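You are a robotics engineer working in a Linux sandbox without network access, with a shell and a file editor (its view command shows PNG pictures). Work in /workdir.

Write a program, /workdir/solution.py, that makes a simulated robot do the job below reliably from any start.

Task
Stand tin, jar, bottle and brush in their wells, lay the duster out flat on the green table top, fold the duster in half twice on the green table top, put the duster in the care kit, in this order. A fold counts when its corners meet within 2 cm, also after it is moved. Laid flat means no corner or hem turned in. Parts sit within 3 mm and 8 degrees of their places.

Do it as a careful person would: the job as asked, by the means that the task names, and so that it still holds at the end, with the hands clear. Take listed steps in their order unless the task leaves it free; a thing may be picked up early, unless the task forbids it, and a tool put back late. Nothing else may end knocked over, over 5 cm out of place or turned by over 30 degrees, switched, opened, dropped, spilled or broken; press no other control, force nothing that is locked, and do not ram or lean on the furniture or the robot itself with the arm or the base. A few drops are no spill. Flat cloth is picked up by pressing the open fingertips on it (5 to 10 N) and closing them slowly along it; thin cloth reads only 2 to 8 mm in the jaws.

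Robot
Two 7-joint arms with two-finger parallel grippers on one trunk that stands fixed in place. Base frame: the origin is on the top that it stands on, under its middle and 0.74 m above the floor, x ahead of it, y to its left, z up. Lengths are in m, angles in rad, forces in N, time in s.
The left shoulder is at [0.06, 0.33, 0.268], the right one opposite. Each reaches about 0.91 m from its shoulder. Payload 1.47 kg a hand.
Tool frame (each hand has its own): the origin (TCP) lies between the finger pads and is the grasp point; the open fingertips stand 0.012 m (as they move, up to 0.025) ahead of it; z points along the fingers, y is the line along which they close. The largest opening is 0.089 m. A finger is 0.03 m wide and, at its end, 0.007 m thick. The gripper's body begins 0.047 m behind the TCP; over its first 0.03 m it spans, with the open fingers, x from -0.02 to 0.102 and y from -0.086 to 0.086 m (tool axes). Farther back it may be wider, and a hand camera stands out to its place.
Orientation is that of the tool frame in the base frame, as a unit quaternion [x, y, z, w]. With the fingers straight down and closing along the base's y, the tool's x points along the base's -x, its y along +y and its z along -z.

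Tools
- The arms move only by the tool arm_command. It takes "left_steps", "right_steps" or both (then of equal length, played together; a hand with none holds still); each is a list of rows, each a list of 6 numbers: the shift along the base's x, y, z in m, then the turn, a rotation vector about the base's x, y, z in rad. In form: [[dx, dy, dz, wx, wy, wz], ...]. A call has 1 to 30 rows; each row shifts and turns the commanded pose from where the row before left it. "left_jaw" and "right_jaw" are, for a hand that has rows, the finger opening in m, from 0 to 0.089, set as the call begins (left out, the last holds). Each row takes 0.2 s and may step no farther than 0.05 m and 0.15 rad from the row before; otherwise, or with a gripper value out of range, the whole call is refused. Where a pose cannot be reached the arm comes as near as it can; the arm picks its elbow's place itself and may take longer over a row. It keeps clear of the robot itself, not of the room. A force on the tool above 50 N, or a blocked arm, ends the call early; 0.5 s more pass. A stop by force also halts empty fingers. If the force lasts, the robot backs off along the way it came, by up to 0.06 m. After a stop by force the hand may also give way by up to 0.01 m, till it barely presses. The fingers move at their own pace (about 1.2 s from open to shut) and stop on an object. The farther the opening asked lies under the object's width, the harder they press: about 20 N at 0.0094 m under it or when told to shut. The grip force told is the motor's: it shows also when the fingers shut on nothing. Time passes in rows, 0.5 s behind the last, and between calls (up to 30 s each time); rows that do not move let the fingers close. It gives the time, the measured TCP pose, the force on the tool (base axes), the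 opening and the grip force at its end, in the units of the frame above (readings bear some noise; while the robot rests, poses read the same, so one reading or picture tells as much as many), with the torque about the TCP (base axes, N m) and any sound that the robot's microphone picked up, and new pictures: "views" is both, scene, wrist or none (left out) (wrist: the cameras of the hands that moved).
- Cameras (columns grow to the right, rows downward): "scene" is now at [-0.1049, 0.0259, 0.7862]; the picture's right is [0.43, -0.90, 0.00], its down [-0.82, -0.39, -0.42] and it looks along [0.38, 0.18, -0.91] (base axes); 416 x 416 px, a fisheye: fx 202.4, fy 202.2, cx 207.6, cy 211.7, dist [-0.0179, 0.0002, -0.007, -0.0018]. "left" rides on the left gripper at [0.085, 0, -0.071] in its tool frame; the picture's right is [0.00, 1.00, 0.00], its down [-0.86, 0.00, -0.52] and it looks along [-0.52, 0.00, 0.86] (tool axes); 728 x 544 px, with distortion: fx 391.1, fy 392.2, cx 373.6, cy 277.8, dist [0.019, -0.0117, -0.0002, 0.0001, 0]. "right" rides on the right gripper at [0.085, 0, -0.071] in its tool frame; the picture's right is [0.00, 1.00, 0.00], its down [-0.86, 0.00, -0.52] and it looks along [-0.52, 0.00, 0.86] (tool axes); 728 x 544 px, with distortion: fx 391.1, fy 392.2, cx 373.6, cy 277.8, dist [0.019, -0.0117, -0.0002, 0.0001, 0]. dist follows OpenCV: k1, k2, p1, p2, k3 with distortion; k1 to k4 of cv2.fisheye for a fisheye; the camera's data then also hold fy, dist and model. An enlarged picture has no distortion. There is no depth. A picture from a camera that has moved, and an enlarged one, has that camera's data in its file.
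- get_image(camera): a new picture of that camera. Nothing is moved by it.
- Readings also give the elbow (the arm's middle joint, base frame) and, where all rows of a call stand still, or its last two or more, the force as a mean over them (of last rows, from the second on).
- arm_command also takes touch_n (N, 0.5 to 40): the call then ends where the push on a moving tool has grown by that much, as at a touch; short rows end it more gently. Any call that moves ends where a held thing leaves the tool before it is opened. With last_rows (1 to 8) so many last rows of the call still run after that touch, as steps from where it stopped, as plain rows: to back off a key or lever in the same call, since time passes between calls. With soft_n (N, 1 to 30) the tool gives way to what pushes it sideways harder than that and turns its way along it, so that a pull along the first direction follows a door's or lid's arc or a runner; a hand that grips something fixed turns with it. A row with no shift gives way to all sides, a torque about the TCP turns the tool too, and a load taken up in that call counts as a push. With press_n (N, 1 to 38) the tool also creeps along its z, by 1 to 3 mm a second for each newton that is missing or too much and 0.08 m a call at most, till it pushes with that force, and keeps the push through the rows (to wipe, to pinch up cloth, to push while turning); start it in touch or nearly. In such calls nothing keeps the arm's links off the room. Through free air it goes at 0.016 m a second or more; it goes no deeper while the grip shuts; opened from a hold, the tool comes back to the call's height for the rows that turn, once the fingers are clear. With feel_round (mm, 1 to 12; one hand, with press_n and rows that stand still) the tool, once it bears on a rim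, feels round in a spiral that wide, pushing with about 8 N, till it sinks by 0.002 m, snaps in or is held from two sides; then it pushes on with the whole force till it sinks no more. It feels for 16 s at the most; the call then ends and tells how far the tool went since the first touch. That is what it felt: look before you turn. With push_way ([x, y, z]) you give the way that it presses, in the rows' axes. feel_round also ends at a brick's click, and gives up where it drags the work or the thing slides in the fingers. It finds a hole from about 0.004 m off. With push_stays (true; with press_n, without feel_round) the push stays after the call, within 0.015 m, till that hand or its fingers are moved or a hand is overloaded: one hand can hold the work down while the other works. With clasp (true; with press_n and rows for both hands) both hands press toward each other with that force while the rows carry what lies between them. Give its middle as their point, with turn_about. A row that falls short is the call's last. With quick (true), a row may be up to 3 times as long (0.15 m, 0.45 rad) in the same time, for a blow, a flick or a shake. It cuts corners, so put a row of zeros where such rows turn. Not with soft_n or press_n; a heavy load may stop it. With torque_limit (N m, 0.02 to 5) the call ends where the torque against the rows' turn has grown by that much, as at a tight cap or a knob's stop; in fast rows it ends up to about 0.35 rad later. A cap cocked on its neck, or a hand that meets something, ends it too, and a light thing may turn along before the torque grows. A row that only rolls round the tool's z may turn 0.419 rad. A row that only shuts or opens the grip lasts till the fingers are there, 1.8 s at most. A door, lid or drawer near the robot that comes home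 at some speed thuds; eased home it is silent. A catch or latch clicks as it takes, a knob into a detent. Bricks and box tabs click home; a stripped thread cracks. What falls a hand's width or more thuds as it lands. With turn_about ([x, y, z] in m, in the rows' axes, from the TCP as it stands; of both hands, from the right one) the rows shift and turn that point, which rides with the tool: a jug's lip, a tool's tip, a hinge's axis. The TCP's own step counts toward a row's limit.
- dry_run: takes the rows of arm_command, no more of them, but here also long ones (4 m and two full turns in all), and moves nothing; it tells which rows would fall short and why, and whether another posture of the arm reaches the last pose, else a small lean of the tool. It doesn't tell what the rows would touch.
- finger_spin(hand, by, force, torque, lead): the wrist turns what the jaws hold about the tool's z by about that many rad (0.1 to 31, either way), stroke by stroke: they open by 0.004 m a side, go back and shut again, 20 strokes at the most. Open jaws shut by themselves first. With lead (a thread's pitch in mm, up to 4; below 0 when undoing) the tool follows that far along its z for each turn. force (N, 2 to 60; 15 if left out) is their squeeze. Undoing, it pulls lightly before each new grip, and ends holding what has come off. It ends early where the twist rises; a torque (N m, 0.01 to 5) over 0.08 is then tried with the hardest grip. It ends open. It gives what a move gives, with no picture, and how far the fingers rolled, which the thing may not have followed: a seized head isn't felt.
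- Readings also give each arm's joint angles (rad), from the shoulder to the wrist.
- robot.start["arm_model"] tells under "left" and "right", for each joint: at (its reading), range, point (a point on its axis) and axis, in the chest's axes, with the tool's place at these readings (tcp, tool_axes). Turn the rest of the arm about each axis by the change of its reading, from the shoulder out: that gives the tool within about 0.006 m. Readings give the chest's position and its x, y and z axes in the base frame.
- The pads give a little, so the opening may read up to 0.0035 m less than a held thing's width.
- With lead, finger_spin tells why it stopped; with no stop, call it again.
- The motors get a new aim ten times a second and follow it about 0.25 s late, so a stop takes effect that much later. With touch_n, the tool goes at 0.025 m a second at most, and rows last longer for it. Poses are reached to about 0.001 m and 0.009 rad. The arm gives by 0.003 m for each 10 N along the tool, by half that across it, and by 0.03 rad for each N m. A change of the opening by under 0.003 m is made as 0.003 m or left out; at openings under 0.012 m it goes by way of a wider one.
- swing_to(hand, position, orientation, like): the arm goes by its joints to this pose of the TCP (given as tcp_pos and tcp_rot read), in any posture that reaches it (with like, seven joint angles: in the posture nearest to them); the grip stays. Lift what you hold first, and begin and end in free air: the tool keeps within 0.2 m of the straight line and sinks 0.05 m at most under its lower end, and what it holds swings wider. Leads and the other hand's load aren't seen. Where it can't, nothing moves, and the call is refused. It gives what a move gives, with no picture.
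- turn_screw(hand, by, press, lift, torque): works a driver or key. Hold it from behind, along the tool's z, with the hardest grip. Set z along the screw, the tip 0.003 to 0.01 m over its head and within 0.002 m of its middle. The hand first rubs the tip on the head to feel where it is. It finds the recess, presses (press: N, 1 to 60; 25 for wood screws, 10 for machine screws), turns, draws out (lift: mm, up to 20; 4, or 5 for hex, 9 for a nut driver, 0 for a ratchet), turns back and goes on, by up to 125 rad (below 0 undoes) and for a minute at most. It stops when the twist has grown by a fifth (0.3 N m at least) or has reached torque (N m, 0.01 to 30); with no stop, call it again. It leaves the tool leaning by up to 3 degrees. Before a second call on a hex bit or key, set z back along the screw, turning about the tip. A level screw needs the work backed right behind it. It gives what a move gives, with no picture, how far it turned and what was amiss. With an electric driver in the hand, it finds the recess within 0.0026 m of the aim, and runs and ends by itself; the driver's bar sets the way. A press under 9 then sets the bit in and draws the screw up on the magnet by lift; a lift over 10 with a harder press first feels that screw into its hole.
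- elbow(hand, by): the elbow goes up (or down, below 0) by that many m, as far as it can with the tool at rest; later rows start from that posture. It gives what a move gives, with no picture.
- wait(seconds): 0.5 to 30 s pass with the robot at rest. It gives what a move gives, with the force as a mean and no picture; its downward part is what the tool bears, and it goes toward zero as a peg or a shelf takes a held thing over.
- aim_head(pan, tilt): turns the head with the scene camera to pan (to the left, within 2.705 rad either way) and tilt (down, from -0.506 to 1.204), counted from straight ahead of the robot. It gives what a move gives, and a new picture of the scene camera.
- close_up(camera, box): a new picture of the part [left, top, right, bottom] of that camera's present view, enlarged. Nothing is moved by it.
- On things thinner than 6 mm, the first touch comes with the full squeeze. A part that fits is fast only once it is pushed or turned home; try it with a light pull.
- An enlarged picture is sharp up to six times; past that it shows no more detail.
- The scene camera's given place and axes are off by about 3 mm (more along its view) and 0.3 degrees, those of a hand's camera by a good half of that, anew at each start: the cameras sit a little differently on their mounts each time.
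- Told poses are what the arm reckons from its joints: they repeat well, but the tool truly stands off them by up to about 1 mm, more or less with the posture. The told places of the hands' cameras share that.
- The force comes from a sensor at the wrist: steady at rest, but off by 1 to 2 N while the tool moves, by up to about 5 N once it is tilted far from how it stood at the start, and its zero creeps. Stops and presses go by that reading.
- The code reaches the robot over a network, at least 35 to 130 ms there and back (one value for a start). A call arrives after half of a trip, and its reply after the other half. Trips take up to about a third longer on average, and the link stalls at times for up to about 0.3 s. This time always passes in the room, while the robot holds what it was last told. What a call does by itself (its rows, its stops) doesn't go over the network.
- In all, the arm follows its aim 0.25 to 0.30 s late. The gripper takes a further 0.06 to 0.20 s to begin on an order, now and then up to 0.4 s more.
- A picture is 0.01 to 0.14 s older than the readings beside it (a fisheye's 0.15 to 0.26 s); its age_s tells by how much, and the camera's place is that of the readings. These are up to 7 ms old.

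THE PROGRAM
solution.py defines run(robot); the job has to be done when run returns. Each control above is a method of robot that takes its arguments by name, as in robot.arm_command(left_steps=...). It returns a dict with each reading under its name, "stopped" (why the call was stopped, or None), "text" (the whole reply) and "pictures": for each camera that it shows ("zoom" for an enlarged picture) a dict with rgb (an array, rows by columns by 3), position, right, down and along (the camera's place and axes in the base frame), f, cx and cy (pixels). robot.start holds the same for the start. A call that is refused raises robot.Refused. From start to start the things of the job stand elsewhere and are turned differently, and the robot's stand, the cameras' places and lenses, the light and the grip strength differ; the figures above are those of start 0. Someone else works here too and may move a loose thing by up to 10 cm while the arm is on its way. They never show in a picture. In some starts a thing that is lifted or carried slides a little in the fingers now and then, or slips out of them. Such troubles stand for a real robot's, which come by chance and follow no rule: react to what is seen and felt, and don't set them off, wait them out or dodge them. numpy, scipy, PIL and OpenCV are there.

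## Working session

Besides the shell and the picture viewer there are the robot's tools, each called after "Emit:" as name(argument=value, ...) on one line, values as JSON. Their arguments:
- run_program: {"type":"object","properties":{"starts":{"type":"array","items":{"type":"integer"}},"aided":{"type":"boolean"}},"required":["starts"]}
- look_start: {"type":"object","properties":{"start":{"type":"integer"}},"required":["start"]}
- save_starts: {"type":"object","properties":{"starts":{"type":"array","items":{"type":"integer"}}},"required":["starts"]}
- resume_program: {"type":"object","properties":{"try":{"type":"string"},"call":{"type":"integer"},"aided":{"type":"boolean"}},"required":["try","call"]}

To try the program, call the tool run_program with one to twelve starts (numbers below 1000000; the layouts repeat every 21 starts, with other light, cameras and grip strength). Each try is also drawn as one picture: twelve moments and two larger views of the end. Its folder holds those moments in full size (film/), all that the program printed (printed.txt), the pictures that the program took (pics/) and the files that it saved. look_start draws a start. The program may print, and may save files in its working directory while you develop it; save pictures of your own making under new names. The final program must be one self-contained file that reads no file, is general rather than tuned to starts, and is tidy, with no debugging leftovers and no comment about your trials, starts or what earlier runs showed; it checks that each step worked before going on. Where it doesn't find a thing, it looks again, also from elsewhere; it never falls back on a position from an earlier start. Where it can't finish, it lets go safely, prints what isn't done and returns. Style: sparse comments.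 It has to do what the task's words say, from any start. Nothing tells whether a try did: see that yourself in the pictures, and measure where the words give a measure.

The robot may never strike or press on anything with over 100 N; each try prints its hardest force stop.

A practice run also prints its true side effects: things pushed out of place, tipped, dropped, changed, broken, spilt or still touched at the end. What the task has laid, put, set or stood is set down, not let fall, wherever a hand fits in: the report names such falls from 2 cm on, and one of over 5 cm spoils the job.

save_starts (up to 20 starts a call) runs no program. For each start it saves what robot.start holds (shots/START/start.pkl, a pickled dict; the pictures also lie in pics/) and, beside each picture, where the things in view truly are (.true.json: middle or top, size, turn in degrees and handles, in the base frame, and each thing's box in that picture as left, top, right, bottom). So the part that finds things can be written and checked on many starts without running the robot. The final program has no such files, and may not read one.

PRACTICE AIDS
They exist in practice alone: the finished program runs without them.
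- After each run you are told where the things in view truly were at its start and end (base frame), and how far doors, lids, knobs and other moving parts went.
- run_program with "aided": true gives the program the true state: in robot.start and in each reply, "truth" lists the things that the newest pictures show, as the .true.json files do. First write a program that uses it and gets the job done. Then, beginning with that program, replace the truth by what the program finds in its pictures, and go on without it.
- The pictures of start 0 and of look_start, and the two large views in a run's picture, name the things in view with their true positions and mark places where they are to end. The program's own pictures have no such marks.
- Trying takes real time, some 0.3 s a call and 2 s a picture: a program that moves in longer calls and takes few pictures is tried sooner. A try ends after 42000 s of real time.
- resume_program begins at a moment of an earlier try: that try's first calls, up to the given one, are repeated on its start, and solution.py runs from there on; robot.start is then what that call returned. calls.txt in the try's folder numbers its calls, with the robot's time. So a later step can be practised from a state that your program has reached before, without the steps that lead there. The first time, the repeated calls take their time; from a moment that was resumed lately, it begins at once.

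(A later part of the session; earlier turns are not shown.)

Emit:
run_program(starts=[1,3,4,7,9,10,13,14,17,19,20,29], aided=true)

```text
start 1: the program ran to its end; ended at 34 s after 23 calls; force stops 0; side effects: none; picture: runs/008_start1/film.png
truly, at the start (base frame, m): care kit middle [0.402, -0.195, 0.015], turned 93.0 degrees; horsehair brush middle [0.241, -0.336, 0.018], turned 10.0 degrees; balm tin middle [0.185, -0.089, 0.014], turned 56.0 degrees; wax jar middle [0.176, -0.27, 0.021], turned 160.0 degrees; lotion bottle middle [0.192, -0.184, 0.042], turned -40.0 degrees; duster middle [0.291, 0.143, 0.018], its own corners [[0.34, 0.034, 0.001], [0.328, 0.132, 0.005], [0.19, 0.223, 0.001], [0.312, 0.133, 0.045]], 19% lying open; green table top top [0.2, 0.062, 0.0], turned 0.0 degrees; care kit top [0.399, -0.145, 0.005], turned 93.0 degrees
truly, at the end (base frame, m): care kit middle [0.402, -0.195, 0.015], turned 93.0 degrees; horsehair brush middle [0.241, -0.336, 0.018], turned 10.0 degrees; balm tin middle [0.185, -0.089, 0.014], turned 56.0 degrees; wax jar middle [0.176, -0.27, 0.021], turned 160.0 degrees; lotion bottle middle [0.192, -0.184, 0.042], turned -40.0 degrees; duster middle [0.291, 0.143, 0.018], its own corners [[0.34, 0.034, 0.001], [0.328, 0.132, 0.005], [0.19, 0.223, 0.001], [0.312, 0.133, 0.045]], 19% lying open; green table top top [0.2, 0.062, 0.0], turned 0.0 degrees; care kit top [0.399, -0.145, 0.005], turned 93.0 degrees
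[1 t=3.9 2s] swing_to {} L n=0 p=[0.36, 0.2201, 0.3297] F=[0.1, 0.1, 0.1] o=0.0888/0.1
[2 t=4.7 3s] arm_command {} L n=1 p=[0.3601, 0.22, 0.3298] F=[0.1, 0.1, 0.0] o=0.0888/0.2
True
[3 t=10.3 7s] arm_command {} R n=25 p=[0.3305, -0.1982, 0.4197] F=[0.0, -0.1, -0.2] o=0.0888/0.0
True
[4 t=None 8s] get_image {'camera': 'right'}
[5 t=None 9s] get_image {'camera': 'left'}
[6 t=12.1 10s] arm_command {} R n=5 p=[0.3299, -0.221, 0.3605] F=[-0.2, -0.2, 0.2] o=0.0888/0.0
True
[7 t=None 10s] get_image {'camera': 'right'}
[8 t=14.0 12s] arm_command {} R n=5 p=[0.4066, -0.2852, 0.1905] F=[-0.3, -0.1, 0.1] o=0.0888/0.1
True
[9 t=None 12s] get_image {'camera': 'right'}
[10 t=17.1 14s] arm_command {} R n=12 p=[0.4067, -0.2843, 0.1392] F=[0.2, -0.1, -0.1] o=0.0888/0.0
True
[11 t=None 15s] get_image {'camera': 'right'}
[12 t=20.2 17s] arm_command {} R n=12 p=[0.4068, -0.285, 0.1203] F=[0.2, -0.2, 0.2] o=0.0888/0.1
True
[13 t=None 18s] get_image {'camera': 'right'}
[14 t=23.4 20s] arm_command {} R n=12 p=[0.4067, -0.2846, 0.1402] F=[0.5, -0.3, 0.0] o=0.0888/0.1
True
[15 t=None 21s] get_image {'camera': 'right'}
[16 t=28.1 24s] arm_command {'right_jaw': 0.072} R n=20 p=[0.1842, -0.0889, 0.1249] F=[-0.2, 0.6, -0.3] o=0.072/0.1
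tin True
[17 t=None 24s] get_image {'camera': 'right'}
[18 t=30.5 26s] arm_command {'right_jaw': 0.061} R n=8 p=[0.1755, -0.2704, 0.125] F=[0.0, 0.0, -0.3] o=0.0607/0.1
jar True
[19 t=None 27s] get_image {'camera': 'right'}
[20 t=32.0 28s] arm_command {'right_jaw': 0.054} R n=4 p=[0.1919, -0.1833, 0.1436] F=[0.0, -0.2, -0.9] o=0.054/0.1
bottle True
[21 t=None 29s] get_image {'camera': 'right'}
[22 t=34.3 30s] arm_command {'right_jaw': 0.054} R n=8 p=[0.2414, -0.3366, 0.126] F=[0.3, -0.1, -0.2] o=0.054/0.1
brush True
[23 t=None 31s] get_image {'camera': 'right'}

start 3: the program ran to its end; ended at 27 s after 20 calls; force stops 0; side effects: none; picture: runs/008_start3/film.png
truly, at the start (base frame, m): care kit middle [0.478, -0.285, 0.015], turned 89.0 degrees; horsehair brush middle [0.211, -0.127, 0.018], turned -79.0 degrees; balm tin middle [0.377, -0.03, 0.014], turned -121.0 degrees; lotion bottle middle [0.291, -0.199, 0.042], turned 61.0 degrees; duster middle [0.306, 0.143, 0.02], its own corners [[0.325, 0.021, 0.005], [0.303, 0.137, 0.001], [0.211, 0.233, 0.001], [0.363, 0.126, 0.019]], 19% lying open; green table top top [0.25, 0.012, 0.0], turned 0.0 degrees; care kit top [0.479, -0.235, 0.005], turned 89.0 degrees
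truly, at the end (base frame, m): care kit middle [0.478, -0.285, 0.015], turned 89.0 degrees; horsehair brush middle [0.211, -0.127, 0.018], turned -79.0 degrees; balm tin middle [0.377, -0.03, 0.014], turned -121.0 degrees; wax jar middle [0.25, -0.382, 0.021], turned 120.0 degrees; lotion bottle middle [0.291, -0.199, 0.042], turned 61.0 degrees; duster middle [0.306, 0.143, 0.02], its own corners [[0.325, 0.021, 0.005], [0.303, 0.137, 0.001], [0.211, 0.233, 0.001], [0.363, 0.126, 0.019]], 19% lying open; green table top top [0.25, 0.012, 0.0], turned 0.0 degrees; care kit top [0.479, -0.235, 0.005], turned 89.0 degrees
False
[1 t=5.7 4s] arm_command {} R n=25 p=[0.3299, -0.1998, 0.4209] F=[-0.1, 0.2, 0.3] o=0.0888/0.1
True
[2 t=None 5s] get_image {'camera': 'right'}
[3 t=None 6s] get_image {'camera': 'left'}
[4 t=7.6 7s] arm_command {} R n=5 p=[0.33, -0.2203, 0.3588] F=[1.3, -0.1, 0.7] o=0.0888/0.0
True
[5 t=None 7s] get_image {'camera': 'right'}
[6 t=9.9 9s] arm_command {} R n=7 p=[0.4767, -0.3752, 0.1889] F=[-0.3, 0.2, -0.1] o=0.0888/0.0
True
[7 t=None 9s] get_image {'camera': 'right'}
[8 t=13.1 11s] arm_command {} R n=12 p=[0.4771, -0.3751, 0.1403] F=[0.0, 0.2, 0.1] o=0.0888/0.1
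True
[9 t=None 12s] get_image {'camera': 'right'}
[10 t=16.3 14s] arm_command {} R n=12 p=[0.4757, -0.3753, 0.1208] F=[0.1, -0.4, 0.3] o=0.0888/0.1
True
[11 t=None 15s] get_image {'camera': 'right'}
[12 t=19.6 17s] arm_command {} R n=12 p=[0.4768, -0.3749, 0.1397] F=[0.0, -0.2, -0.2] o=0.0888/0.1
True
[13 t=None 18s] get_image {'camera': 'right'}
tin False
[14 t=None 18s] get_image {'camera': 'right'}
[15 t=23.1 20s] arm_command {'right_jaw': 0.061} R n=12 p=[0.2501, -0.3819, 0.1248] F=[-0.8, -0.5, -0.6] o=0.0608/0.2
jar True
[16 t=None 21s] get_image {'camera': 'right'}
[17 t=25.4 23s] arm_command {'right_jaw': 0.054} R n=8 p=[0.2903, -0.1983, 0.1441] F=[-0.4, 0.0, 0.0] o=0.054/0.1
bottle True
[18 t=None 24s] get_image {'camera': 'right'}
[19 t=27.2 25s] arm_command {'right_jaw': 0.054} R n=5 p=[0.2112, -0.1277, 0.1253] F=[0.4, 0.2, 0.2] o=0.054/0.2
brush True
[20 t=None 25s] get_image {'camera': 'right'}

start 4: the program ran to its end; ended at 26 s after 21 calls; force stops 0; side effects: none; picture: runs/008_start4/film.png
truly, at the start (base frame, m): care kit middle [0.46, -0.238, 0.015], turned 89.0 degrees; horsehair brush middle [0.238, -0.107, 0.018], turned 162.0 degrees; balm tin middle [0.263, -0.349, 0.014], turned -115.0 degrees; wax jar middle [0.166, -0.18, 0.021], turned 34.0 degrees; lotion bottle middle [0.327, 0.007, 0.042], turned 154.0 degrees; duster middle [0.32, 0.21, 0.016], its own corners [[0.358, 0.094, 0.001], [0.325, 0.194, 0.001], [0.223, 0.299, 0.001], [0.392, 0.233, 0.001]], 25% lying open; green table top top [0.25, 0.012, 0.0], turned 0.0 degrees; care kit top [0.461, -0.188, 0.005], turned 89.0 degrees
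truly, at the end (base frame, m): care kit middle [0.46, -0.238, 0.015], turned 89.0 degrees; horsehair brush middle [0.238, -0.107, 0.018], turned 162.0 degrees; balm tin middle [0.263, -0.349, 0.014], turned -115.0 degrees; wax jar middle [0.166, -0.18, 0.021], turned 34.0 degrees; lotion bottle middle [0.327, 0.007, 0.042], turned 154.0 degrees; duster middle [0.32, 0.21, 0.016], its own corners [[0.358, 0.094, 0.001], [0.325, 0.194, 0.001], [0.223, 0.299, 0.001], [0.392, 0.233, 0.001]], 25% lying open; green table top top [0.25, 0.012, 0.0], turned 0.0 degrees; care kit top [0.461, -0.188, 0.005], turned 89.0 degrees
False
[1 t=3.0 2s] swing_to {} R n=0 p=[0.3294, -0.2, 0.4204] F=[0.6, -0.2, 0.3] o=0.0887/0.1
[2 t=3.8 3s] arm_command {} R n=1 p=[0.3307, -0.1993, 0.4199] F=[0.0, -0.3, -0.2] o=0.0887/0.1
True
[3 t=None 4s] get_image {'camera': 'right'}
[4 t=None 4s] get_image {'camera': 'left'}
[5 t=5.8 5s] arm_command {} R n=5 p=[0.3307, -0.2205, 0.3599] F=[0.8, -0.7, -0.4] o=0.0887/0.0
True
[6 t=None 6s] get_image {'camera': 'right'}
[7 t=7.9 8s] arm_command {} R n=6 p=[0.458, -0.3281, 0.1892] F=[0.2, -0.3, -0.5] o=0.0887/0.0
True
[8 t=None 8s] get_image {'camera': 'right'}
[9 t=11.1 10s] arm_command {} R n=12 p=[0.4577, -0.328, 0.1403] F=[0.2, -0.4, 0.2] o=0.0887/0.0
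True
[10 t=None 11s] get_image {'camera': 'right'}
[11 t=14.3 13s] arm_command {} R n=12 p=[0.4589, -0.3279, 0.1207] F=[0.1, 0.0, 0.4] o=0.0887/0.0
True
[12 t=None 14s] get_image {'camera': 'right'}
[13 t=17.5 16s] arm_command {} R n=12 p=[0.4595, -0.328, 0.1393] F=[0.2, -0.4, -0.4] o=0.0887/0.2
True
[14 t=None 17s] get_image {'camera': 'right'}
[15 t=20.9 19s] arm_command {'right_jaw': 0.072} R n=13 p=[0.2616, -0.3492, 0.1252] F=[-0.3, 0.2, 0.2] o=0.0721/0.0
tin True
[16 t=None 20s] get_image {'camera': 'right'}
[17 t=23.9 21s] arm_command {'right_jaw': 0.061} R n=11 p=[0.1666, -0.1793, 0.1255] F=[-0.4, -0.3, 0.5] o=0.0609/0.0
jar True
[18 t=None 22s] get_image {'camera': 'right'}
bottle False
[19 t=None 23s] get_image {'camera': 'right'}
[20 t=26.1 24s] arm_command {'right_jaw': 0.054} R n=5 p=[0.238, -0.1071, 0.1248] F=[0.1, -0.1, 0.3] o=0.0541/0.0
brush True
[21 t=None 25s] get_image {'camera': 'right'}

start 7: the program ran to its end; ended at 34 s after 23 calls; force stops 0; side effects: none; picture: runs/008_start7/film.png
truly, at the start (base frame, m): care kit middle [0.455, -0.215, 0.015], turned -99.0 degrees; horsehair brush middle [0.191, -0.169, 0.018], turned 9.0 degrees; balm tin middle [0.25, -0.307, 0.014], turned -55.0 degrees; wax jar middle [0.326, -0.424, 0.021], turned 68.0 degrees; lotion bottle middle [0.281, -0.176, 0.042], turned 54.0 degrees; duster middle [0.354, 0.2, 0.016], its own corners [[0.398, 0.084, 0.002], [0.412, 0.186, 0.003], [0.272, 0.303, 0.001], [0.31, 0.17, 0.001]], 28% lying open; green table top top [0.25, 0.012, 0.0], turned 0.0 degrees; care kit top [0.447, -0.265, 0.005], turned -99.0 degrees
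truly, at the end (base frame, m): care kit middle [0.455, -0.215, 0.015], turned -99.0 degrees; horsehair brush middle [0.191, -0.169, 0.018], turned 9.0 degrees; balm tin middle [0.25, -0.307, 0.014], turned -55.0 degrees; wax jar middle [0.326, -0.424, 0.021], turned 68.0 degrees; lotion bottle middle [0.281, -0.176, 0.042], turned 54.0 degrees; duster middle [0.354, 0.2, 0.016], its own corners [[0.398, 0.084, 0.002], [0.412, 0.186, 0.003], [0.272, 0.303, 0.001], [0.31, 0.17, 0.001]], 28% lying open; green table top top [0.25, 0.012, 0.0], turned 0.0 degrees
[1 t=3.7 3s] swing_to {} L n=0 p=[0.3605, 0.2201, 0.3294] F=[0.1, -0.5, 0.1] o=0.0888/0.1
[2 t=4.5 3s] arm_command {} L n=1 p=[0.3594, 0.2197, 0.3308] F=[0.2, -0.4, 0.2] o=0.0888/0.1
True
[3 t=10.1 8s] arm_command {} R n=25 p=[0.3312, -0.1999, 0.419] F=[-0.2, 0.2, -0.1] o=0.0888/0.0
True
[4 t=None 9s] get_image {'camera': 'right'}
[5 t=None 10s] get_image {'camera': 'left'}
[6 t=11.9 11s] arm_command {} R n=5 p=[0.3299, -0.2195, 0.3597] F=[-0.4, 1.6, -0.2] o=0.0888/0.1
True
[7 t=None 11s] get_image {'camera': 'right'}
[8 t=14.6 13s] arm_command {} R n=6 p=[0.4692, -0.1264, 0.1906] F=[0.0, -0.2, 0.4] o=0.0888/0.0
True
[9 t=None 14s] get_image {'camera': 'right'}
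[10 t=17.9 16s] arm_command {} R n=12 p=[0.4686, -0.1265, 0.1398] F=[0.0, -0.1, 0.2] o=0.0888/0.0
True
[11 t=None 17s] get_image {'camera': 'right'}
[12 t=21.8 19s] arm_command {} R n=12 p=[0.4692, -0.1267, 0.1196] F=[0.0, 0.1, -0.2] o=0.0888/0.1
True
[13 t=None 20s] get_image {'camera': 'right'}
[14 t=24.8 22s] arm_command {} R n=12 p=[0.469, -0.1262, 0.1402] F=[-0.3, -0.3, 0.1] o=0.0888/0.1
True
[15 t=None 23s] get_image {'camera': 'right'}
[16 t=27.9 24s] arm_command {'right_jaw': 0.072} R n=11 p=[0.2497, -0.3074, 0.1256] F=[-0.3, -0.7, 0.8] o=0.0722/0.1
tin True
[17 t=None 25s] get_image {'camera': 'right'}
[18 t=30.0 27s] arm_command {'right_jaw': 0.061} R n=7 p=[0.327, -0.4237, 0.1251] F=[-0.2, 0.0, 0.0] o=0.0607/0.0
jar True
[19 t=None 27s] get_image {'camera': 'right'}
[20 t=32.5 29s] arm_command {'right_jaw': 0.054} R n=9 p=[0.2802, -0.1753, 0.1432] F=[0.2, -0.3, 0.1] o=0.054/0.0
bottle True
[21 t=None 30s] get_image {'camera': 'right'}
[22 t=34.2 31s] arm_command {'right_jaw': 0.054} R n=5 p=[0.1916, -0.1694, 0.1255] F=[-0.4, -1.0, 0.6] o=0.054/0.1
brush True
[23 t=None 32s] get_image {'camera': 'right'}

start 9: the program ran to its end; ended at 34 s after 24 calls; force stops 0; side effects: none; picture: runs/008_start9/film.png
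truly, at the start (base frame, m): care kit middle [0.459, -0.22, 0.015], turned 85.0 degrees; horsehair brush middle [0.244, -0.139, 0.018], turned 141.0 degrees; balm tin middle [0.231, -0.262, 0.014], turned -51.0 degrees; lotion bottle middle [0.12, -0.235, 0.042], turned 163.0 degrees; duster middle [0.337, 0.186, 0.02], its own corners [[0.361, 0.076, 0.002], [0.349, 0.174, 0.001], [0.234, 0.254, 0.001], [0.389, 0.157, 0.019]], 18% lying open; green table top top [0.25, 0.012, 0.0], turned 0.0 degrees; care kit top [0.463, -0.17, 0.005], turned 85.0 degrees
truly, at the end (base frame, m): care kit middle [0.459, -0.22, 0.015], turned 85.0 degrees; horsehair brush middle [0.244, -0.139, 0.018], turned 141.0 degrees; balm tin middle [0.231, -0.262, 0.014], turned -51.0 degrees; wax jar middle [0.23, -0.387, 0.021], turned 27.0 degrees; lotion bottle middle [0.12, -0.235, 0.042], turned 163.0 degrees; duster middle [0.337, 0.186, 0.02], its own corners [[0.361, 0.076, 0.002], [0.349, 0.174, 0.001], [0.234, 0.254, 0.001], [0.389, 0.157, 0.019]], 18% lying open; green table top top [0.25, 0.012, 0.0], turned 0.0 degrees
[1 t=3.7 3s] swing_to {} L n=0 p=[0.3603, 0.2204, 0.3296] F=[0.4, -0.1, 0.6] o=0.0888/0.0
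[2 t=4.6 3s] arm_command {} L n=1 p=[0.3602, 0.2191, 0.3308] F=[0.4, 0.0, 0.4] o=0.0888/0.0
True
[3 t=7.9 6s] swing_to {} R n=0 p=[0.3302, -0.2002, 0.4198] F=[0.5, -0.2, 0.2] o=0.0888/0.1
[4 t=8.8 7s] arm_command {} R n=1 p=[0.3296, -0.1999, 0.4206] F=[0.4, -0.2, 0.0] o=0.0888/0.0
True
[5 t=None 8s] get_image {'camera': 'right'}
[6 t=None 8s] get_image {'camera': 'left'}
[7 t=10.7 10s] arm_command {} R n=5 p=[0.3303, -0.2197, 0.3603] F=[0.5, 0.2, 0.0] o=0.0888/0.1
True
[8 t=None 10s] get_image {'camera': 'right'}
[9 t=12.9 12s] arm_command {} R n=6 p=[0.4509, -0.3097, 0.1888] F=[0.6, 0.1, -0.3] o=0.0888/0.0
True
[10 t=None 13s] get_image {'camera': 'right'}
[11 t=16.1 15s] arm_command {} R n=12 p=[0.4508, -0.3096, 0.1396] F=[0.7, -0.2, -0.1] o=0.0888/0.0
True
[12 t=None 16s] get_image {'camera': 'right'}
[13 t=19.3 18s] arm_command {} R n=12 p=[0.4508, -0.3099, 0.1207] F=[0.4, 0.3, -0.2] o=0.0888/0.0
True
[14 t=None 19s] get_image {'camera': 'right'}
[15 t=22.6 21s] arm_command {} R n=12 p=[0.4514, -0.3095, 0.1406] F=[0.5, 0.3, -0.2] o=0.0888/0.0
True
[16 t=None 21s] get_image {'camera': 'right'}
[17 t=26.5 24s] arm_command {'right_jaw': 0.072} R n=16 p=[0.2306, -0.2619, 0.1253] F=[0.4, -0.2, -0.1] o=0.072/0.0
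tin True
[18 t=None 25s] get_image {'camera': 'right'}
[19 t=29.0 27s] arm_command {'right_jaw': 0.061} R n=8 p=[0.2299, -0.3873, 0.1249] F=[0.3, -0.4, -0.1] o=0.0608/0.0
jar True
[20 t=None 27s] get_image {'camera': 'right'}
[21 t=32.2 29s] arm_command {'right_jaw': 0.054} R n=12 p=[0.1192, -0.2351, 0.1445] F=[0.2, -0.3, 0.0] o=0.0541/0.0
bottle True
[22 t=None 30s] get_image {'camera': 'right'}
[23 t=34.2 32s] arm_command {'right_jaw': 0.054} R n=6 p=[0.2446, -0.1388, 0.125] F=[0.4, 0.3, -0.1] o=0.0541/0.1
brush True
[24 t=None 32s] get_image {'camera': 'right'}

start 10: the program ran to its end; ended at 29 s after 20 calls; force stops 0; side effects: none; picture: runs/008_start10/film.png
truly, at the start (base frame, m): care kit middle [0.435, -0.262, 0.015], turned -98.0 degrees; horsehair brush middle [0.262, -0.056, 0.018], turned 95.0 degrees; balm tin middle [0.201, -0.126, 0.014], turned 65.0 degrees; lotion bottle middle [0.267, -0.301, 0.042], turned 67.0 degrees; duster middle [0.384, 0.204, 0.017], its own corners [[0.424, 0.095, 0.001], [0.395, 0.187, 0.001], [0.291, 0.303, 0.001], [0.439, 0.219, 0.002]], 22% lying open; green table top top [0.25, 0.012, 0.0], turned 0.0 degrees; care kit top [0.428, -0.312, 0.005], turned -98.0 degrees
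truly, at the end (base frame, m): care kit middle [0.435, -0.262, 0.015], turned -98.0 degrees; horsehair brush middle [0.262, -0.056, 0.018], turned 95.0 degrees; balm tin middle [0.201, -0.126, 0.014], turned 65.0 degrees; wax jar middle [0.197, -0.386, 0.021], turned -113.0 degrees; lotion bottle middle [0.267, -0.301, 0.042], turned 67.0 degrees; duster middle [0.384, 0.204, 0.017], its own corners [[0.424, 0.095, 0.001], [0.395, 0.187, 0.001], [0.291, 0.303, 0.001], [0.439, 0.219, 0.002]], 22% lying open; green table top top [0.25, 0.012, 0.0], turned 0.0 degrees; care kit top [0.428, -0.312, 0.005], turned -98.0 degrees
False
[1 t=3.5 3s] swing_to {} R n=0 p=[0.3299, -0.2001, 0.4199] F=[0.0, 0.4, 0.1] o=0.0888/0.1
[2 t=4.4 3s] arm_command {} R n=1 p=[0.33, -0.2003, 0.4196] F=[-0.3, 0.0, 0.0] o=0.0888/0.1
True
[3 t=None 4s] get_image {'camera': 'right'}
[4 t=None 5s] get_image {'camera': 'left'}
[5 t=6.3 6s] arm_command {} R n=5 p=[0.3304, -0.2188, 0.3607] F=[-1.0, 0.2, 0.1] o=0.0888/0.1
True
[6 t=None 7s] get_image {'camera': 'right'}
[7 t=9.1 9s] arm_command {} R n=6 p=[0.447, -0.1735, 0.1905] F=[-0.3, 0.1, -0.4] o=0.0888/0.1
True
[8 t=None 10s] get_image {'camera': 'right'}
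[9 t=12.3 12s] arm_command {} R n=12 p=[0.4465, -0.172, 0.1394] F=[-0.4, 0.1, -0.1] o=0.0888/0.0
True
[10 t=None 13s] get_image {'camera': 'right'}
[11 t=15.6 15s] arm_command {} R n=12 p=[0.4476, -0.1737, 0.1207] F=[-0.5, 0.1, 0.3] o=0.0888/0.0
True
[12 t=None 15s] get_image {'camera': 'right'}
[13 t=19.5 18s] arm_command {} R n=12 p=[0.4479, -0.172, 0.14] F=[-0.6, 0.5, -0.3] o=0.0888/0.0
True
[14 t=None 18s] get_image {'camera': 'right'}
[15 t=23.8 21s] arm_command {'right_jaw': 0.072} R n=17 p=[0.2019, -0.126, 0.1245] F=[-0.6, 0.1, 0.0] o=0.072/0.2
tin True
[16 t=None 22s] get_image {'camera': 'right'}
[17 t=26.2 23s] arm_command {'right_jaw': 0.054} R n=8 p=[0.2672, -0.3013, 0.1442] F=[-0.6, 0.4, 0.1] o=0.054/0.0
bottle True
[18 t=None 24s] get_image {'camera': 'right'}
[19 t=28.6 26s] arm_command {'right_jaw': 0.054} R n=8 p=[0.2615, -0.0549, 0.1252] F=[-0.4, -0.1, 0.0] o=0.054/0.1
brush True
[20 t=None 27s] get_image {'camera': 'right'}

start 13: the program ran to its end; ended at 37 s after 23 calls; force stops 0; side effects: none; picture: runs/008_start13/film.png
truly, at the start (base frame, m): care kit middle [0.456, -0.263, 0.015], turned 93.0 degrees; horsehair brush middle [0.165, -0.086, 0.018], turned 117.0 degrees; balm tin middle [0.27, -0.079, 0.014], turned -59.0 degrees; wax jar middle [0.279, -0.286, 0.021], turned -133.0 degrees; lotion bottle middle [0.084, -0.22, 0.042], turned -50.0 degrees; duster middle [0.314, 0.17, 0.018], its own corners [[0.331, 0.046, 0.001], [0.356, 0.149, 0.001], [0.231, 0.278, 0.001], [0.355, 0.153, 0.052]], 20% lying open; green table top top [0.25, 0.012, 0.0], turned 0.0 degrees; care kit top [0.454, -0.212, 0.005], turned 93.0 degrees
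truly, at the end (base frame, m): care kit middle [0.456, -0.263, 0.015], turned 93.0 degrees; horsehair brush middle [0.165, -0.086, 0.018], turned 117.0 degrees; balm tin middle [0.27, -0.079, 0.014], turned -59.0 degrees; wax jar middle [0.279, -0.286, 0.021], turned -133.0 degrees; lotion bottle middle [0.084, -0.22, 0.042], turned -50.0 degrees; duster middle [0.314, 0.17, 0.018], its own corners [[0.331, 0.046, 0.001], [0.356, 0.149, 0.001], [0.231, 0.278, 0.001], [0.355, 0.153, 0.052]], 20% lying open; green table top top [0.25, 0.012, 0.0], turned 0.0 degrees
[1 t=3.8 2s] swing_to {} L n=0 p=[0.36, 0.2204, 0.3302] F=[0.0, -0.1, -0.2] o=0.0888/0.1
[2 t=4.6 3s] arm_command {} L n=1 p=[0.3599, 0.2193, 0.3297] F=[0.1, 0.1, -0.2] o=0.0888/0.0
True
[3 t=10.2 7s] arm_command {} R n=25 p=[0.3298, -0.2009, 0.4192] F=[0.0, 0.0, 0.1] o=0.0888/0.1
True
[4 t=None 8s] get_image {'camera': 'right'}
[5 t=None 8s] get_image {'camera': 'left'}
[6 t=12.2 9s] arm_command {} R n=5 p=[0.3296, -0.2204, 0.3603] F=[-0.1, -0.3, 0.6] o=0.0888/0.0
True
[7 t=None 10s] get_image {'camera': 'right'}
[8 t=14.8 12s] arm_command {} R n=7 p=[0.461, -0.3528, 0.1899] F=[0.2, 0.1, -0.2] o=0.0888/0.1
True
[9 t=None 12s] get_image {'camera': 'right'}
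[10 t=17.9 14s] arm_command {} R n=12 p=[0.4606, -0.353, 0.1399] F=[0.4, 0.1, 0.3] o=0.0888/0.0
True
[11 t=None 15s] get_image {'camera': 'right'}
[12 t=21.1 17s] arm_command {} R n=12 p=[0.4602, -0.3525, 0.1195] F=[0.0, 0.1, 0.1] o=0.0888/0.1
True
[13 t=None 18s] get_image {'camera': 'right'}
[14 t=24.4 20s] arm_command {} R n=12 p=[0.4608, -0.3523, 0.1405] F=[0.2, 0.2, 0.0] o=0.0888/0.0
True
[15 t=None 20s] get_image {'camera': 'right'}
[16 t=29.2 23s] arm_command {'right_jaw': 0.072} R n=20 p=[0.2701, -0.0786, 0.1248] F=[0.2, -0.1, 0.2] o=0.072/0.0
tin True
[17 t=None 24s] get_image {'camera': 'right'}
[18 t=31.6 26s] arm_command {'right_jaw': 0.061} R n=8 p=[0.2794, -0.2868, 0.1248] F=[0.0, 0.3, -0.3] o=0.0608/0.0
jar True
[19 t=None 27s] get_image {'camera': 'right'}
[20 t=34.9 29s] arm_command {'right_jaw': 0.054} R n=11 p=[0.0845, -0.2195, 0.1439] F=[0.4, 0.1, -0.3] o=0.054/0.0
bottle True
[21 t=None 29s] get_image {'camera': 'right'}
[22 t=36.9 31s] arm_command {'right_jaw': 0.054} R n=6 p=[0.1649, -0.0864, 0.1254] F=[0.1, -0.1, -0.2] o=0.054/0.1
brush True
[23 t=None 31s] get_image {'camera': 'right'}

start 14: the program ran to its end; ended at 36 s after 23 calls; force stops 0; side effects: none; picture: runs/008_start14/film.png
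truly, at the start (base frame, m): care kit middle [0.435, -0.212, 0.015], turned 91.0 degrees; horsehair brush middle [0.19, -0.388, 0.018], turned -165.0 degrees; balm tin middle [0.16, -0.226, 0.014], turned -104.0 degrees; wax jar middle [0.247, -0.213, 0.021], turned -155.0 degrees; lotion bottle middle [0.183, -0.063, 0.042], turned 6.0 degrees; duster middle [0.306, 0.128, 0.019], its own corners [[0.357, 0.024, 0.001], [0.313, 0.124, 0.001], [0.197, 0.202, 0.001], [0.363, 0.125, 0.011]], 20% lying open; green table top top [0.25, 0.012, 0.0], turned 0.0 degrees; care kit top [0.433, -0.161, 0.005], turned 91.0 degrees
truly, at the end (base frame, m): care kit middle [0.435, -0.212, 0.015], turned 91.0 degrees; horsehair brush middle [0.19, -0.388, 0.018], turned -165.0 degrees; balm tin middle [0.16, -0.226, 0.014], turned -104.0 degrees; wax jar middle [0.247, -0.213, 0.021], turned -155.0 degrees; lotion bottle middle [0.183, -0.063, 0.042], turned 6.0 degrees; duster middle [0.306, 0.128, 0.019], its own corners [[0.357, 0.024, 0.001], [0.313, 0.124, 0.001], [0.197, 0.202, 0.001], [0.363, 0.125, 0.011]], 20% lying open; green table top top [0.25, 0.012, 0.0], turned 0.0 degrees; care kit top [0.433, -0.161, 0.005], turned 91.0 degrees
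[1 t=3.8 3s] swing_to {} L n=0 p=[0.36, 0.2203, 0.3293] F=[-0.3, 0.1, 0.0] o=0.0888/0.0
[2 t=4.7 3s] arm_command {} L n=1 p=[0.3604, 0.2196, 0.3306] F=[-0.5, 0.3, 0.0] o=0.0888/0.0
True
[3 t=10.5 7s] arm_command {} R n=25 p=[0.3303, -0.1994, 0.4207] F=[-0.1, 0.4, -0.2] o=0.0888/0.0
True
[4 t=None 8s] get_image {'camera': 'right'}
[5 t=None 9s] get_image {'camera': 'left'}
[6 t=12.4 10s] arm_command {} R n=5 p=[0.3297, -0.2198, 0.3598] F=[-0.8, 0.2, 0.3] o=0.0888/0.1
True
[7 t=None 11s] get_image {'camera': 'right'}
[8 t=14.5 12s] arm_command {} R n=6 p=[0.4368, -0.3026, 0.1895] F=[-0.1, 0.3, 0.1] o=0.0888/0.0
True
[9 t=None 12s] get_image {'camera': 'right'}
[10 t=17.7 14s] arm_command {} R n=12 p=[0.4364, -0.3014, 0.1408] F=[-0.3, 0.0, 0.1] o=0.0888/0.1
True
[11 t=None 15s] get_image {'camera': 'right'}
[12 t=20.8 17s] arm_command {} R n=12 p=[0.4368, -0.3008, 0.1204] F=[-0.3, 0.3, -0.1] o=0.0888/0.2
True
[13 t=None 18s] get_image {'camera': 'right'}
[14 t=24.0 20s] arm_command {} R n=12 p=[0.4361, -0.3019, 0.1397] F=[-0.1, 0.5, -0.2] o=0.0888/0.1
True
[15 t=None 21s] get_image {'camera': 'right'}
[16 t=28.6 24s] arm_command {'right_jaw': 0.072} R n=19 p=[0.1608, -0.2266, 0.1242] F=[-0.3, 0.4, -0.2] o=0.072/0.0
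tin True
[17 t=None 25s] get_image {'camera': 'right'}
[18 t=30.4 26s] arm_command {'right_jaw': 0.061} R n=5 p=[0.2478, -0.2133, 0.1254] F=[0.1, 0.5, 0.1] o=0.0607/0.1
jar True
[19 t=None 27s] get_image {'camera': 'right'}
[20 t=32.7 28s] arm_command {'right_jaw': 0.054} R n=7 p=[0.1817, -0.0622, 0.1444] F=[-0.1, 0.2, -0.1] o=0.0541/0.0
bottle True
[21 t=None 29s] get_image {'camera': 'right'}
[22 t=36.3 31s] arm_command {'right_jaw': 0.054} R n=14 p=[0.19, -0.3888, 0.1252] F=[-0.1, 0.3, -0.3] o=0.0541/0.1
brush True
[23 t=None 32s] get_image {'camera': 'right'}

start 17: the program ran to its end; ended at 34 s after 22 calls; force stops 0; side effects: none; picture: runs/008_start17/film.png
truly, at the start (base frame, m): care kit middle [0.416, -0.205, 0.015], turned 92.0 degrees; horsehair brush middle [0.056, -0.107, 0.018], turned 77.0 degrees; balm tin middle [0.203, -0.079, 0.014], turned 105.0 degrees; wax jar middle [0.242, -0.354, 0.021], turned -44.0 degrees; lotion bottle middle [0.248, -0.211, 0.042], turned -70.0 degrees; duster middle [0.313, 0.234, 0.021], its own corners [[0.342, 0.13, 0.001], [0.343, 0.225, 0.001], [0.241, 0.312, 0.001], [0.347, 0.207, 0.04]], 18% lying open; green table top top [0.2, 0.062, 0.0], turned 0.0 degrees; care kit top [0.415, -0.155, 0.005], turned 92.0 degrees
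truly, at the end (base frame, m): care kit middle [0.416, -0.205, 0.015], turned 92.0 degrees; horsehair brush middle [0.056, -0.107, 0.018], turned 77.0 degrees; balm tin middle [0.203, -0.079, 0.014], turned 105.0 degrees; wax jar middle [0.242, -0.354, 0.021], turned -44.0 degrees; lotion bottle middle [0.248, -0.211, 0.042], turned -70.0 degrees; duster middle [0.313, 0.234, 0.021], its own corners [[0.342, 0.13, 0.001], [0.343, 0.225, 0.001], [0.241, 0.312, 0.001], [0.347, 0.207, 0.04]], 18% lying open; green table top top [0.2, 0.062, 0.0], turned 0.0 degrees; care kit top [0.415, -0.155, 0.005], turned 92.0 degrees
[1 t=3.9 3s] swing_to {} L n=0 p=[0.3595, 0.22, 0.3295] F=[0.2, -0.4, 0.3] o=0.0888/0.0
[2 t=4.8 3s] arm_command {} L n=1 p=[0.3609, 0.2203, 0.3307] F=[0.0, -0.2, 0.3] o=0.0888/0.2
True
[3 t=10.4 7s] arm_command {} R n=25 p=[0.331, -0.1996, 0.4192] F=[0.0, -0.1, -0.1] o=0.0888/0.1
True
[4 t=None 8s] get_image {'camera': 'right'}
[5 t=None 9s] get_image {'camera': 'left'}
[6 t=12.2 10s] arm_command {} R n=5 p=[0.33, -0.2199, 0.3606] F=[-0.3, 0.5, 0.7] o=0.0888/0.0
True
[7 t=None 10s] get_image {'camera': 'right'}
[8 t=14.3 12s] arm_command {} R n=6 p=[0.4193, -0.2952, 0.1888] F=[-0.3, 0.0, 0.0] o=0.0888/0.0
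True
[9 t=None 12s] get_image {'camera': 'right'}
[10 t=17.4 14s] arm_command {} R n=12 p=[0.4197, -0.2948, 0.1402] F=[-0.2, -0.2, 0.1] o=0.0888/0.1
True
[11 t=None 15s] get_image {'camera': 'right'}
[12 t=20.5 17s] arm_command {} R n=12 p=[0.4198, -0.295, 0.1198] F=[0.0, -0.1, 0.0] o=0.0888/0.1
True
[13 t=None 18s] get_image {'camera': 'right'}
[14 t=23.6 19s] arm_command {} R n=12 p=[0.4181, -0.2945, 0.1407] F=[0.0, -0.2, -0.1] o=0.0888/0.1
True
[15 t=None 20s] get_image {'camera': 'right'}
[16 t=28.4 23s] arm_command {'right_jaw': 0.072} R n=20 p=[0.2032, -0.0801, 0.1254] F=[-0.2, -0.3, -0.1] o=0.0721/0.1
tin True
[17 t=None 24s] get_image {'camera': 'right'}
[18 t=31.5 26s] arm_command {'right_jaw': 0.061} R n=12 p=[0.2425, -0.3544, 0.1252] F=[-0.3, -0.2, 0.0] o=0.0608/0.0
jar True
[19 t=None 27s] get_image {'camera': 'right'}
[20 t=33.6 28s] arm_command {'right_jaw': 0.054} R n=7 p=[0.2477, -0.2099, 0.1436] F=[0.0, -0.5, -0.1] o=0.054/0.0
bottle True
[21 t=None 29s] get_image {'camera': 'right'}
brush False
[22 t=None 30s] get_image {'camera': 'right'}

start 19: the program ran to its end; ended at 41 s after 26 calls; force stops 0; side effects: none; picture: runs/008_start19/film.png
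truly, at the start (base frame, m): care kit middle [0.36, -0.107, 0.015], turned 89.0 degrees; horsehair brush middle [0.258, -0.338, 0.018], turned -15.0 degrees; balm tin middle [0.168, -0.026, 0.014], turned -109.0 degrees; wax jar middle [0.357, -0.313, 0.021], turned 19.0 degrees; lotion bottle middle [0.049, -0.231, 0.042], turned 32.0 degrees; duster middle [0.296, 0.181, 0.02], its own corners [[0.314, 0.057, 0.003], [0.33, 0.171, 0.001], [0.196, 0.26, 0.001], [0.356, 0.162, 0.026]], 21% lying open; green table top top [0.2, 0.062, 0.0], turned 0.0 degrees; care kit top [0.361, -0.056, 0.005], turned 89.0 degrees
truly, at the end (base frame, m): care kit middle [0.36, -0.107, 0.015], turned 89.0 degrees; horsehair brush middle [0.258, -0.338, 0.018], turned -15.0 degrees; balm tin middle [0.168, -0.026, 0.014], turned -109.0 degrees; wax jar middle [0.357, -0.313, 0.021], turned 19.0 degrees; lotion bottle middle [0.049, -0.231, 0.042], turned 32.0 degrees; duster middle [0.296, 0.181, 0.02], its own corners [[0.314, 0.057, 0.003], [0.33, 0.171, 0.001], [0.196, 0.26, 0.001], [0.356, 0.162, 0.026]], 21% lying open; green table top top [0.2, 0.062, 0.0], turned 0.0 degrees; care kit top [0.361, -0.056, 0.005], turned 89.0 degrees
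[1 t=3.9 3s] swing_to {} L n=0 p=[0.3601, 0.2202, 0.3304] F=[-0.2, 0.2, 0.3] o=0.089/0.0
[2 t=4.8 4s] arm_command {} L n=1 p=[0.3601, 0.2202, 0.3301] F=[-0.1, -0.1, 0.1] o=0.089/0.1
True
[3 t=10.4 7s] arm_command {} R n=25 p=[0.3308, -0.2007, 0.4201] F=[0.6, -0.2, 0.5] o=0.089/0.1
True
[4 t=None 8s] get_image {'camera': 'right'}
[5 t=None 9s] get_image {'camera': 'left'}
[6 t=12.5 10s] arm_command {} R n=5 p=[0.3301, -0.2196, 0.3597] F=[0.9, -0.9, 1.5] o=0.089/0.1
True
[7 t=None 11s] get_image {'camera': 'right'}
[8 t=14.5 12s] arm_command {} R n=6 p=[0.3585, -0.1974, 0.19] F=[0.0, 0.2, 0.5] o=0.089/0.1
True
[9 t=None 13s] get_image {'camera': 'right'}
[10 t=17.7 15s] arm_command {} R n=12 p=[0.3578, -0.1976, 0.1397] F=[0.0, 0.2, 0.1] o=0.089/0.1
True
[11 t=None 16s] get_image {'camera': 'right'}
[12 t=20.9 18s] arm_command {} R n=12 p=[0.3587, -0.1961, 0.1203] F=[0.1, 0.4, -0.3] o=0.089/0.0
True
[13 t=None 19s] get_image {'camera': 'right'}
[14 t=24.0 21s] arm_command {} R n=12 p=[0.3592, -0.1973, 0.14] F=[0.0, -0.2, 0.1] o=0.089/0.1
True
[15 t=None 22s] get_image {'camera': 'right'}
[16 t=28.6 25s] arm_command {'right_jaw': 0.072} R n=19 p=[0.1686, -0.0259, 0.1247] F=[-0.2, -0.2, 0.2] o=0.072/0.1
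tin True
[17 t=None 26s] get_image {'camera': 'right'}
[18 t=31.8 28s] arm_command {'right_jaw': 0.061} R n=12 p=[0.3565, -0.3145, 0.1249] F=[0.1, -0.1, 0.3] o=0.0608/0.0
jar True
[19 t=None 28s] get_image {'camera': 'right'}
[20 t=35.6 31s] arm_command {'right_jaw': 0.054} R n=15 p=[0.0488, -0.2297, 0.1437] F=[1.3, -0.5, 0.6] o=0.0541/0.0
bottle True
[21 t=None 32s] get_image {'camera': 'right'}
[22 t=36.8 33s] arm_command {'right_jaw': 0.054} R n=15 p=[0.0753, -0.2437, 0.1438] F=[0.3, -0.7, 0.3] o=0.0541/0.0
      > right hand out of reach, approached as far as the arm can: row 2 (row 2: the arm would meet the robot's body; short by 0.003 m and 0.017 rad)
[23 t=37.6 33s] arm_command {} R n=1 p=[0.0756, -0.2438, 0.1699] F=[0.6, -0.2, 0.2] o=0.0541/0.0
[24 t=40.0 35s] swing_to {} R n=0 p=[0.258, -0.3386, 0.1695] F=[-1.1, 0.7, -0.7] o=0.0541/0.0
[25 t=41.0 36s] arm_command {'right_jaw': 0.054} R n=2 p=[0.2576, -0.3374, 0.1257] F=[-1.0, 0.6, -0.7] o=0.0541/0.0
brush True
[26 t=None 36s] get_image {'camera': 'right'}

start 20: the program ran to its end; ended at 38 s after 23 calls; force stops 0; side effects: none; picture: runs/008_start20/film.png
truly, at the start (base frame, m): care kit middle [0.439, -0.25, 0.015], turned 90.0 degrees; horsehair brush middle [0.227, -0.175, 0.018], turned 78.0 degrees; balm tin middle [0.085, -0.199, 0.014], turned 5.0 degrees; wax jar middle [0.181, -0.094, 0.021], turned -176.0 degrees; lotion bottle middle [0.257, -0.353, 0.042], turned -114.0 degrees; duster middle [0.387, 0.139, 0.017], its own corners [[0.413, 0.011, 0.009], [0.415, 0.134, 0.001], [0.278, 0.179, 0.001], [0.46, 0.147, 0.001]], 25% lying open; green table top top [0.25, 0.012, 0.0], turned 0.0 degrees; care kit top [0.439, -0.2, 0.005], turned 90.0 degrees
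truly, at the end (base frame, m): care kit middle [0.439, -0.25, 0.015], turned 90.0 degrees; horsehair brush middle [0.227, -0.175, 0.018], turned 78.0 degrees; balm tin middle [0.085, -0.199, 0.014], turned 5.0 degrees; wax jar middle [0.181, -0.094, 0.021], turned -176.0 degrees; lotion bottle middle [0.257, -0.353, 0.042], turned -114.0 degrees; duster middle [0.387, 0.139, 0.017], its own corners [[0.413, 0.011, 0.009], [0.415, 0.134, 0.001], [0.278, 0.179, 0.001], [0.46, 0.147, 0.001]], 25% lying open; green table top top [0.25, 0.012, 0.0], turned 0.0 degrees
[1 t=3.8 3s] swing_to {} L n=0 p=[0.3601, 0.2195, 0.3298] F=[0.1, -0.1, 0.2] o=0.0888/0.0
[2 t=4.6 3s] arm_command {} L n=1 p=[0.3602, 0.2208, 0.3306] F=[0.5, 0.1, 0.4] o=0.0888/0.1
True
[3 t=10.2 7s] arm_command {} R n=25 p=[0.3306, -0.1997, 0.4206] F=[-0.3, -0.3, -0.1] o=0.0888/0.0
True
[4 t=None 8s] get_image {'camera': 'right'}
[5 t=None 8s] get_image {'camera': 'left'}
[6 t=12.2 9s] arm_command {} R n=5 p=[0.3305, -0.2196, 0.3597] F=[-0.5, 0.1, 0.2] o=0.0888/0.0
True
[7 t=None 10s] get_image {'camera': 'right'}
[8 t=14.4 11s] arm_command {} R n=6 p=[0.4396, -0.3415, 0.1899] F=[-0.3, -0.1, -0.1] o=0.0888/0.0
True
[9 t=None 12s] get_image {'camera': 'right'}
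[10 t=17.7 14s] arm_command {} R n=12 p=[0.4389, -0.3399, 0.1401] F=[0.3, -0.3, 0.0] o=0.0888/0.1
True
[11 t=None 15s] get_image {'camera': 'right'}
[12 t=21.0 17s] arm_command {} R n=12 p=[0.439, -0.3396, 0.1193] F=[-0.2, 0.0, -0.3] o=0.0888/0.1
True
[13 t=None 18s] get_image {'camera': 'right'}
[14 t=24.2 20s] arm_command {} R n=12 p=[0.4389, -0.3395, 0.1401] F=[0.0, 0.0, -0.4] o=0.0888/0.0
True
[15 t=None 21s] get_image {'camera': 'right'}
[16 t=29.8 25s] arm_command {'right_jaw': 0.072} R n=24 p=[0.0844, -0.1998, 0.1249] F=[-0.3, -0.1, 0.1] o=0.072/0.1
tin True
[17 t=None 26s] get_image {'camera': 'right'}
[18 t=31.8 27s] arm_command {'right_jaw': 0.061} R n=6 p=[0.1816, -0.093, 0.1253] F=[-0.1, 0.3, -0.2] o=0.0607/0.0
jar True
[19 t=None 28s] get_image {'camera': 'right'}
[20 t=35.0 29s] arm_command {'right_jaw': 0.054} R n=11 p=[0.2563, -0.3536, 0.1433] F=[0.1, 0.1, -0.5] o=0.0541/0.1
bottle True
[21 t=None 30s] get_image {'camera': 'right'}
[22 t=37.4 32s] arm_command {'right_jaw': 0.054} R n=8 p=[0.2265, -0.1749, 0.1252] F=[-0.3, 0.1, -0.2] o=0.0541/0.1
brush True
[23 t=None 32s] get_image {'camera': 'right'}

start 29: the program ran to its end; ended at 36 s after 21 calls; force stops 0; side effects: none; picture: runs/008_start29/film.png
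truly, at the start (base frame, m): care kit middle [0.401, -0.145, 0.015], turned 92.0 degrees; horsehair brush middle [0.06, -0.122, 0.018], turned -6.0 degrees; balm tin middle [0.199, -0.009, 0.014], turned -31.0 degrees; wax jar middle [0.256, -0.354, 0.021], turned 6.0 degrees; lotion bottle middle [0.183, -0.138, 0.042], turned 7.0 degrees; duster middle [0.3, 0.184, 0.02], its own corners [[0.373, 0.084, 0.003], [0.319, 0.184, 0.001], [0.181, 0.221, 0.001], [0.344, 0.189, 0.048]], 20% lying open; green table top top [0.2, 0.062, 0.0], turned 0.0 degrees; care kit top [0.4, -0.095, 0.005], turned 92.0 degrees
truly, at the end (base frame, m): care kit middle [0.401, -0.145, 0.015], turned 92.0 degrees; horsehair brush middle [0.06, -0.122, 0.018], turned -6.0 degrees; balm tin middle [0.199, -0.009, 0.014], turned -31.0 degrees; wax jar middle [0.256, -0.354, 0.021], turned 6.0 degrees; lotion bottle middle [0.183, -0.138, 0.042], turned 7.0 degrees; duster middle [0.3, 0.184, 0.02], its own corners [[0.373, 0.084, 0.003], [0.319, 0.184, 0.001], [0.181, 0.221, 0.001], [0.344, 0.189, 0.048]], 20% lying open; green table top top [0.2, 0.062, 0.0], turned 0.0 degrees; care kit top [0.4, -0.095, 0.005], turned 92.0 degrees
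[1 t=5.7 4s] arm_command {} L n=25 p=[0.361, 0.2203, 0.3301] F=[0.9, -0.4, 1.2] o=0.0888/0.1
True
[2 t=11.3 8s] arm_command {} R n=25 p=[0.3296, -0.2004, 0.4206] F=[0.4, -0.1, 0.2] o=0.0888/0.0
True
[3 t=None 9s] get_image {'camera': 'right'}
[4 t=None 10s] get_image {'camera': 'left'}
[5 t=13.3 11s] arm_command {} R n=5 p=[0.3296, -0.2198, 0.3593] F=[0.0, -0.3, 0.0] o=0.0888/0.1
True
[6 t=None 12s] get_image {'camera': 'right'}
[7 t=15.3 13s] arm_command {} R n=6 p=[0.4046, -0.2357, 0.1903] F=[0.1, -0.2, 0.1] o=0.0888/0.0
True
[8 t=None 14s] get_image {'camera': 'right'}
[9 t=18.5 16s] arm_command {} R n=12 p=[0.4044, -0.2338, 0.1399] F=[-0.1, -0.2, 0.0] o=0.0888/0.1
True
[10 t=None 17s] get_image {'camera': 'right'}
[11 t=21.7 19s] arm_command {} R n=12 p=[0.4044, -0.2352, 0.1196] F=[-0.3, -0.1, 0.2] o=0.0888/0.0
True
[12 t=None 20s] get_image {'camera': 'right'}
[13 t=24.9 21s] arm_command {} R n=12 p=[0.4041, -0.2345, 0.1402] F=[-0.2, -0.1, 0.0] o=0.0888/0.1
True
[14 t=None 22s] get_image {'camera': 'right'}
[15 t=29.7 25s] arm_command {'right_jaw': 0.072} R n=20 p=[0.1991, -0.0086, 0.1252] F=[-0.1, -0.2, 0.0] o=0.072/0.0
tin True
[16 t=None 26s] get_image {'camera': 'right'}
[17 t=33.1 28s] arm_command {'right_jaw': 0.061} R n=13 p=[0.2562, -0.3546, 0.1254] F=[-0.3, 0.0, 0.0] o=0.0608/0.1
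jar True
[18 t=None 29s] get_image {'camera': 'right'}
[19 t=36.1 31s] arm_command {'right_jaw': 0.054} R n=10 p=[0.1827, -0.1378, 0.1427] F=[-0.3, -0.4, -0.2] o=0.054/0.1
bottle True
[20 t=None 32s] get_image {'camera': 'right'}
brush False
[21 t=None 33s] get_image {'camera': 'right'}
```

```bash
cd /workdir; ls runs; grep -c False runs/0{08,09,1?}_*/printed.txt; grep -h '>' runs/0{08,09,1?}_*/printed.txt | cut -c1-250
```

```text
003_start0
004_start0
005_start0
006_start0
007_start0
008_start1
008_start10
008_start13
008_start14
008_start17
008_start19
008_start20
008_start29
008_start3
008_start4
008_start7
008_start9
runs/008_start1/printed.txt:0
runs/008_start10/printed.txt:1
runs/008_start13/printed.txt:0
runs/008_start14/printed.txt:0
runs/008_start17/printed.txt:1
runs/008_start19/printed.txt:0
runs/008_start20/printed.txt:0
runs/008_start29/printed.txt:1
runs/008_start3/printed.txt:2
runs/008_start4/printed.txt:2
runs/008_start7/printed.txt:0
runs/008_start9/printed.txt:0
      > right hand out of reach, approached as far as the arm can: row 2 (row 2: the arm would meet the robot's body; short by 0.003 m and 0.017 rad)grep: runs/009_*/printed.txt: No such file or directory
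grep: runs/01?_*/printed.txt: No such file or directory
grep: runs/009_*/printed.txt: No such file or directory
grep: runs/01?_*/printed.txt: No such file or directory
```

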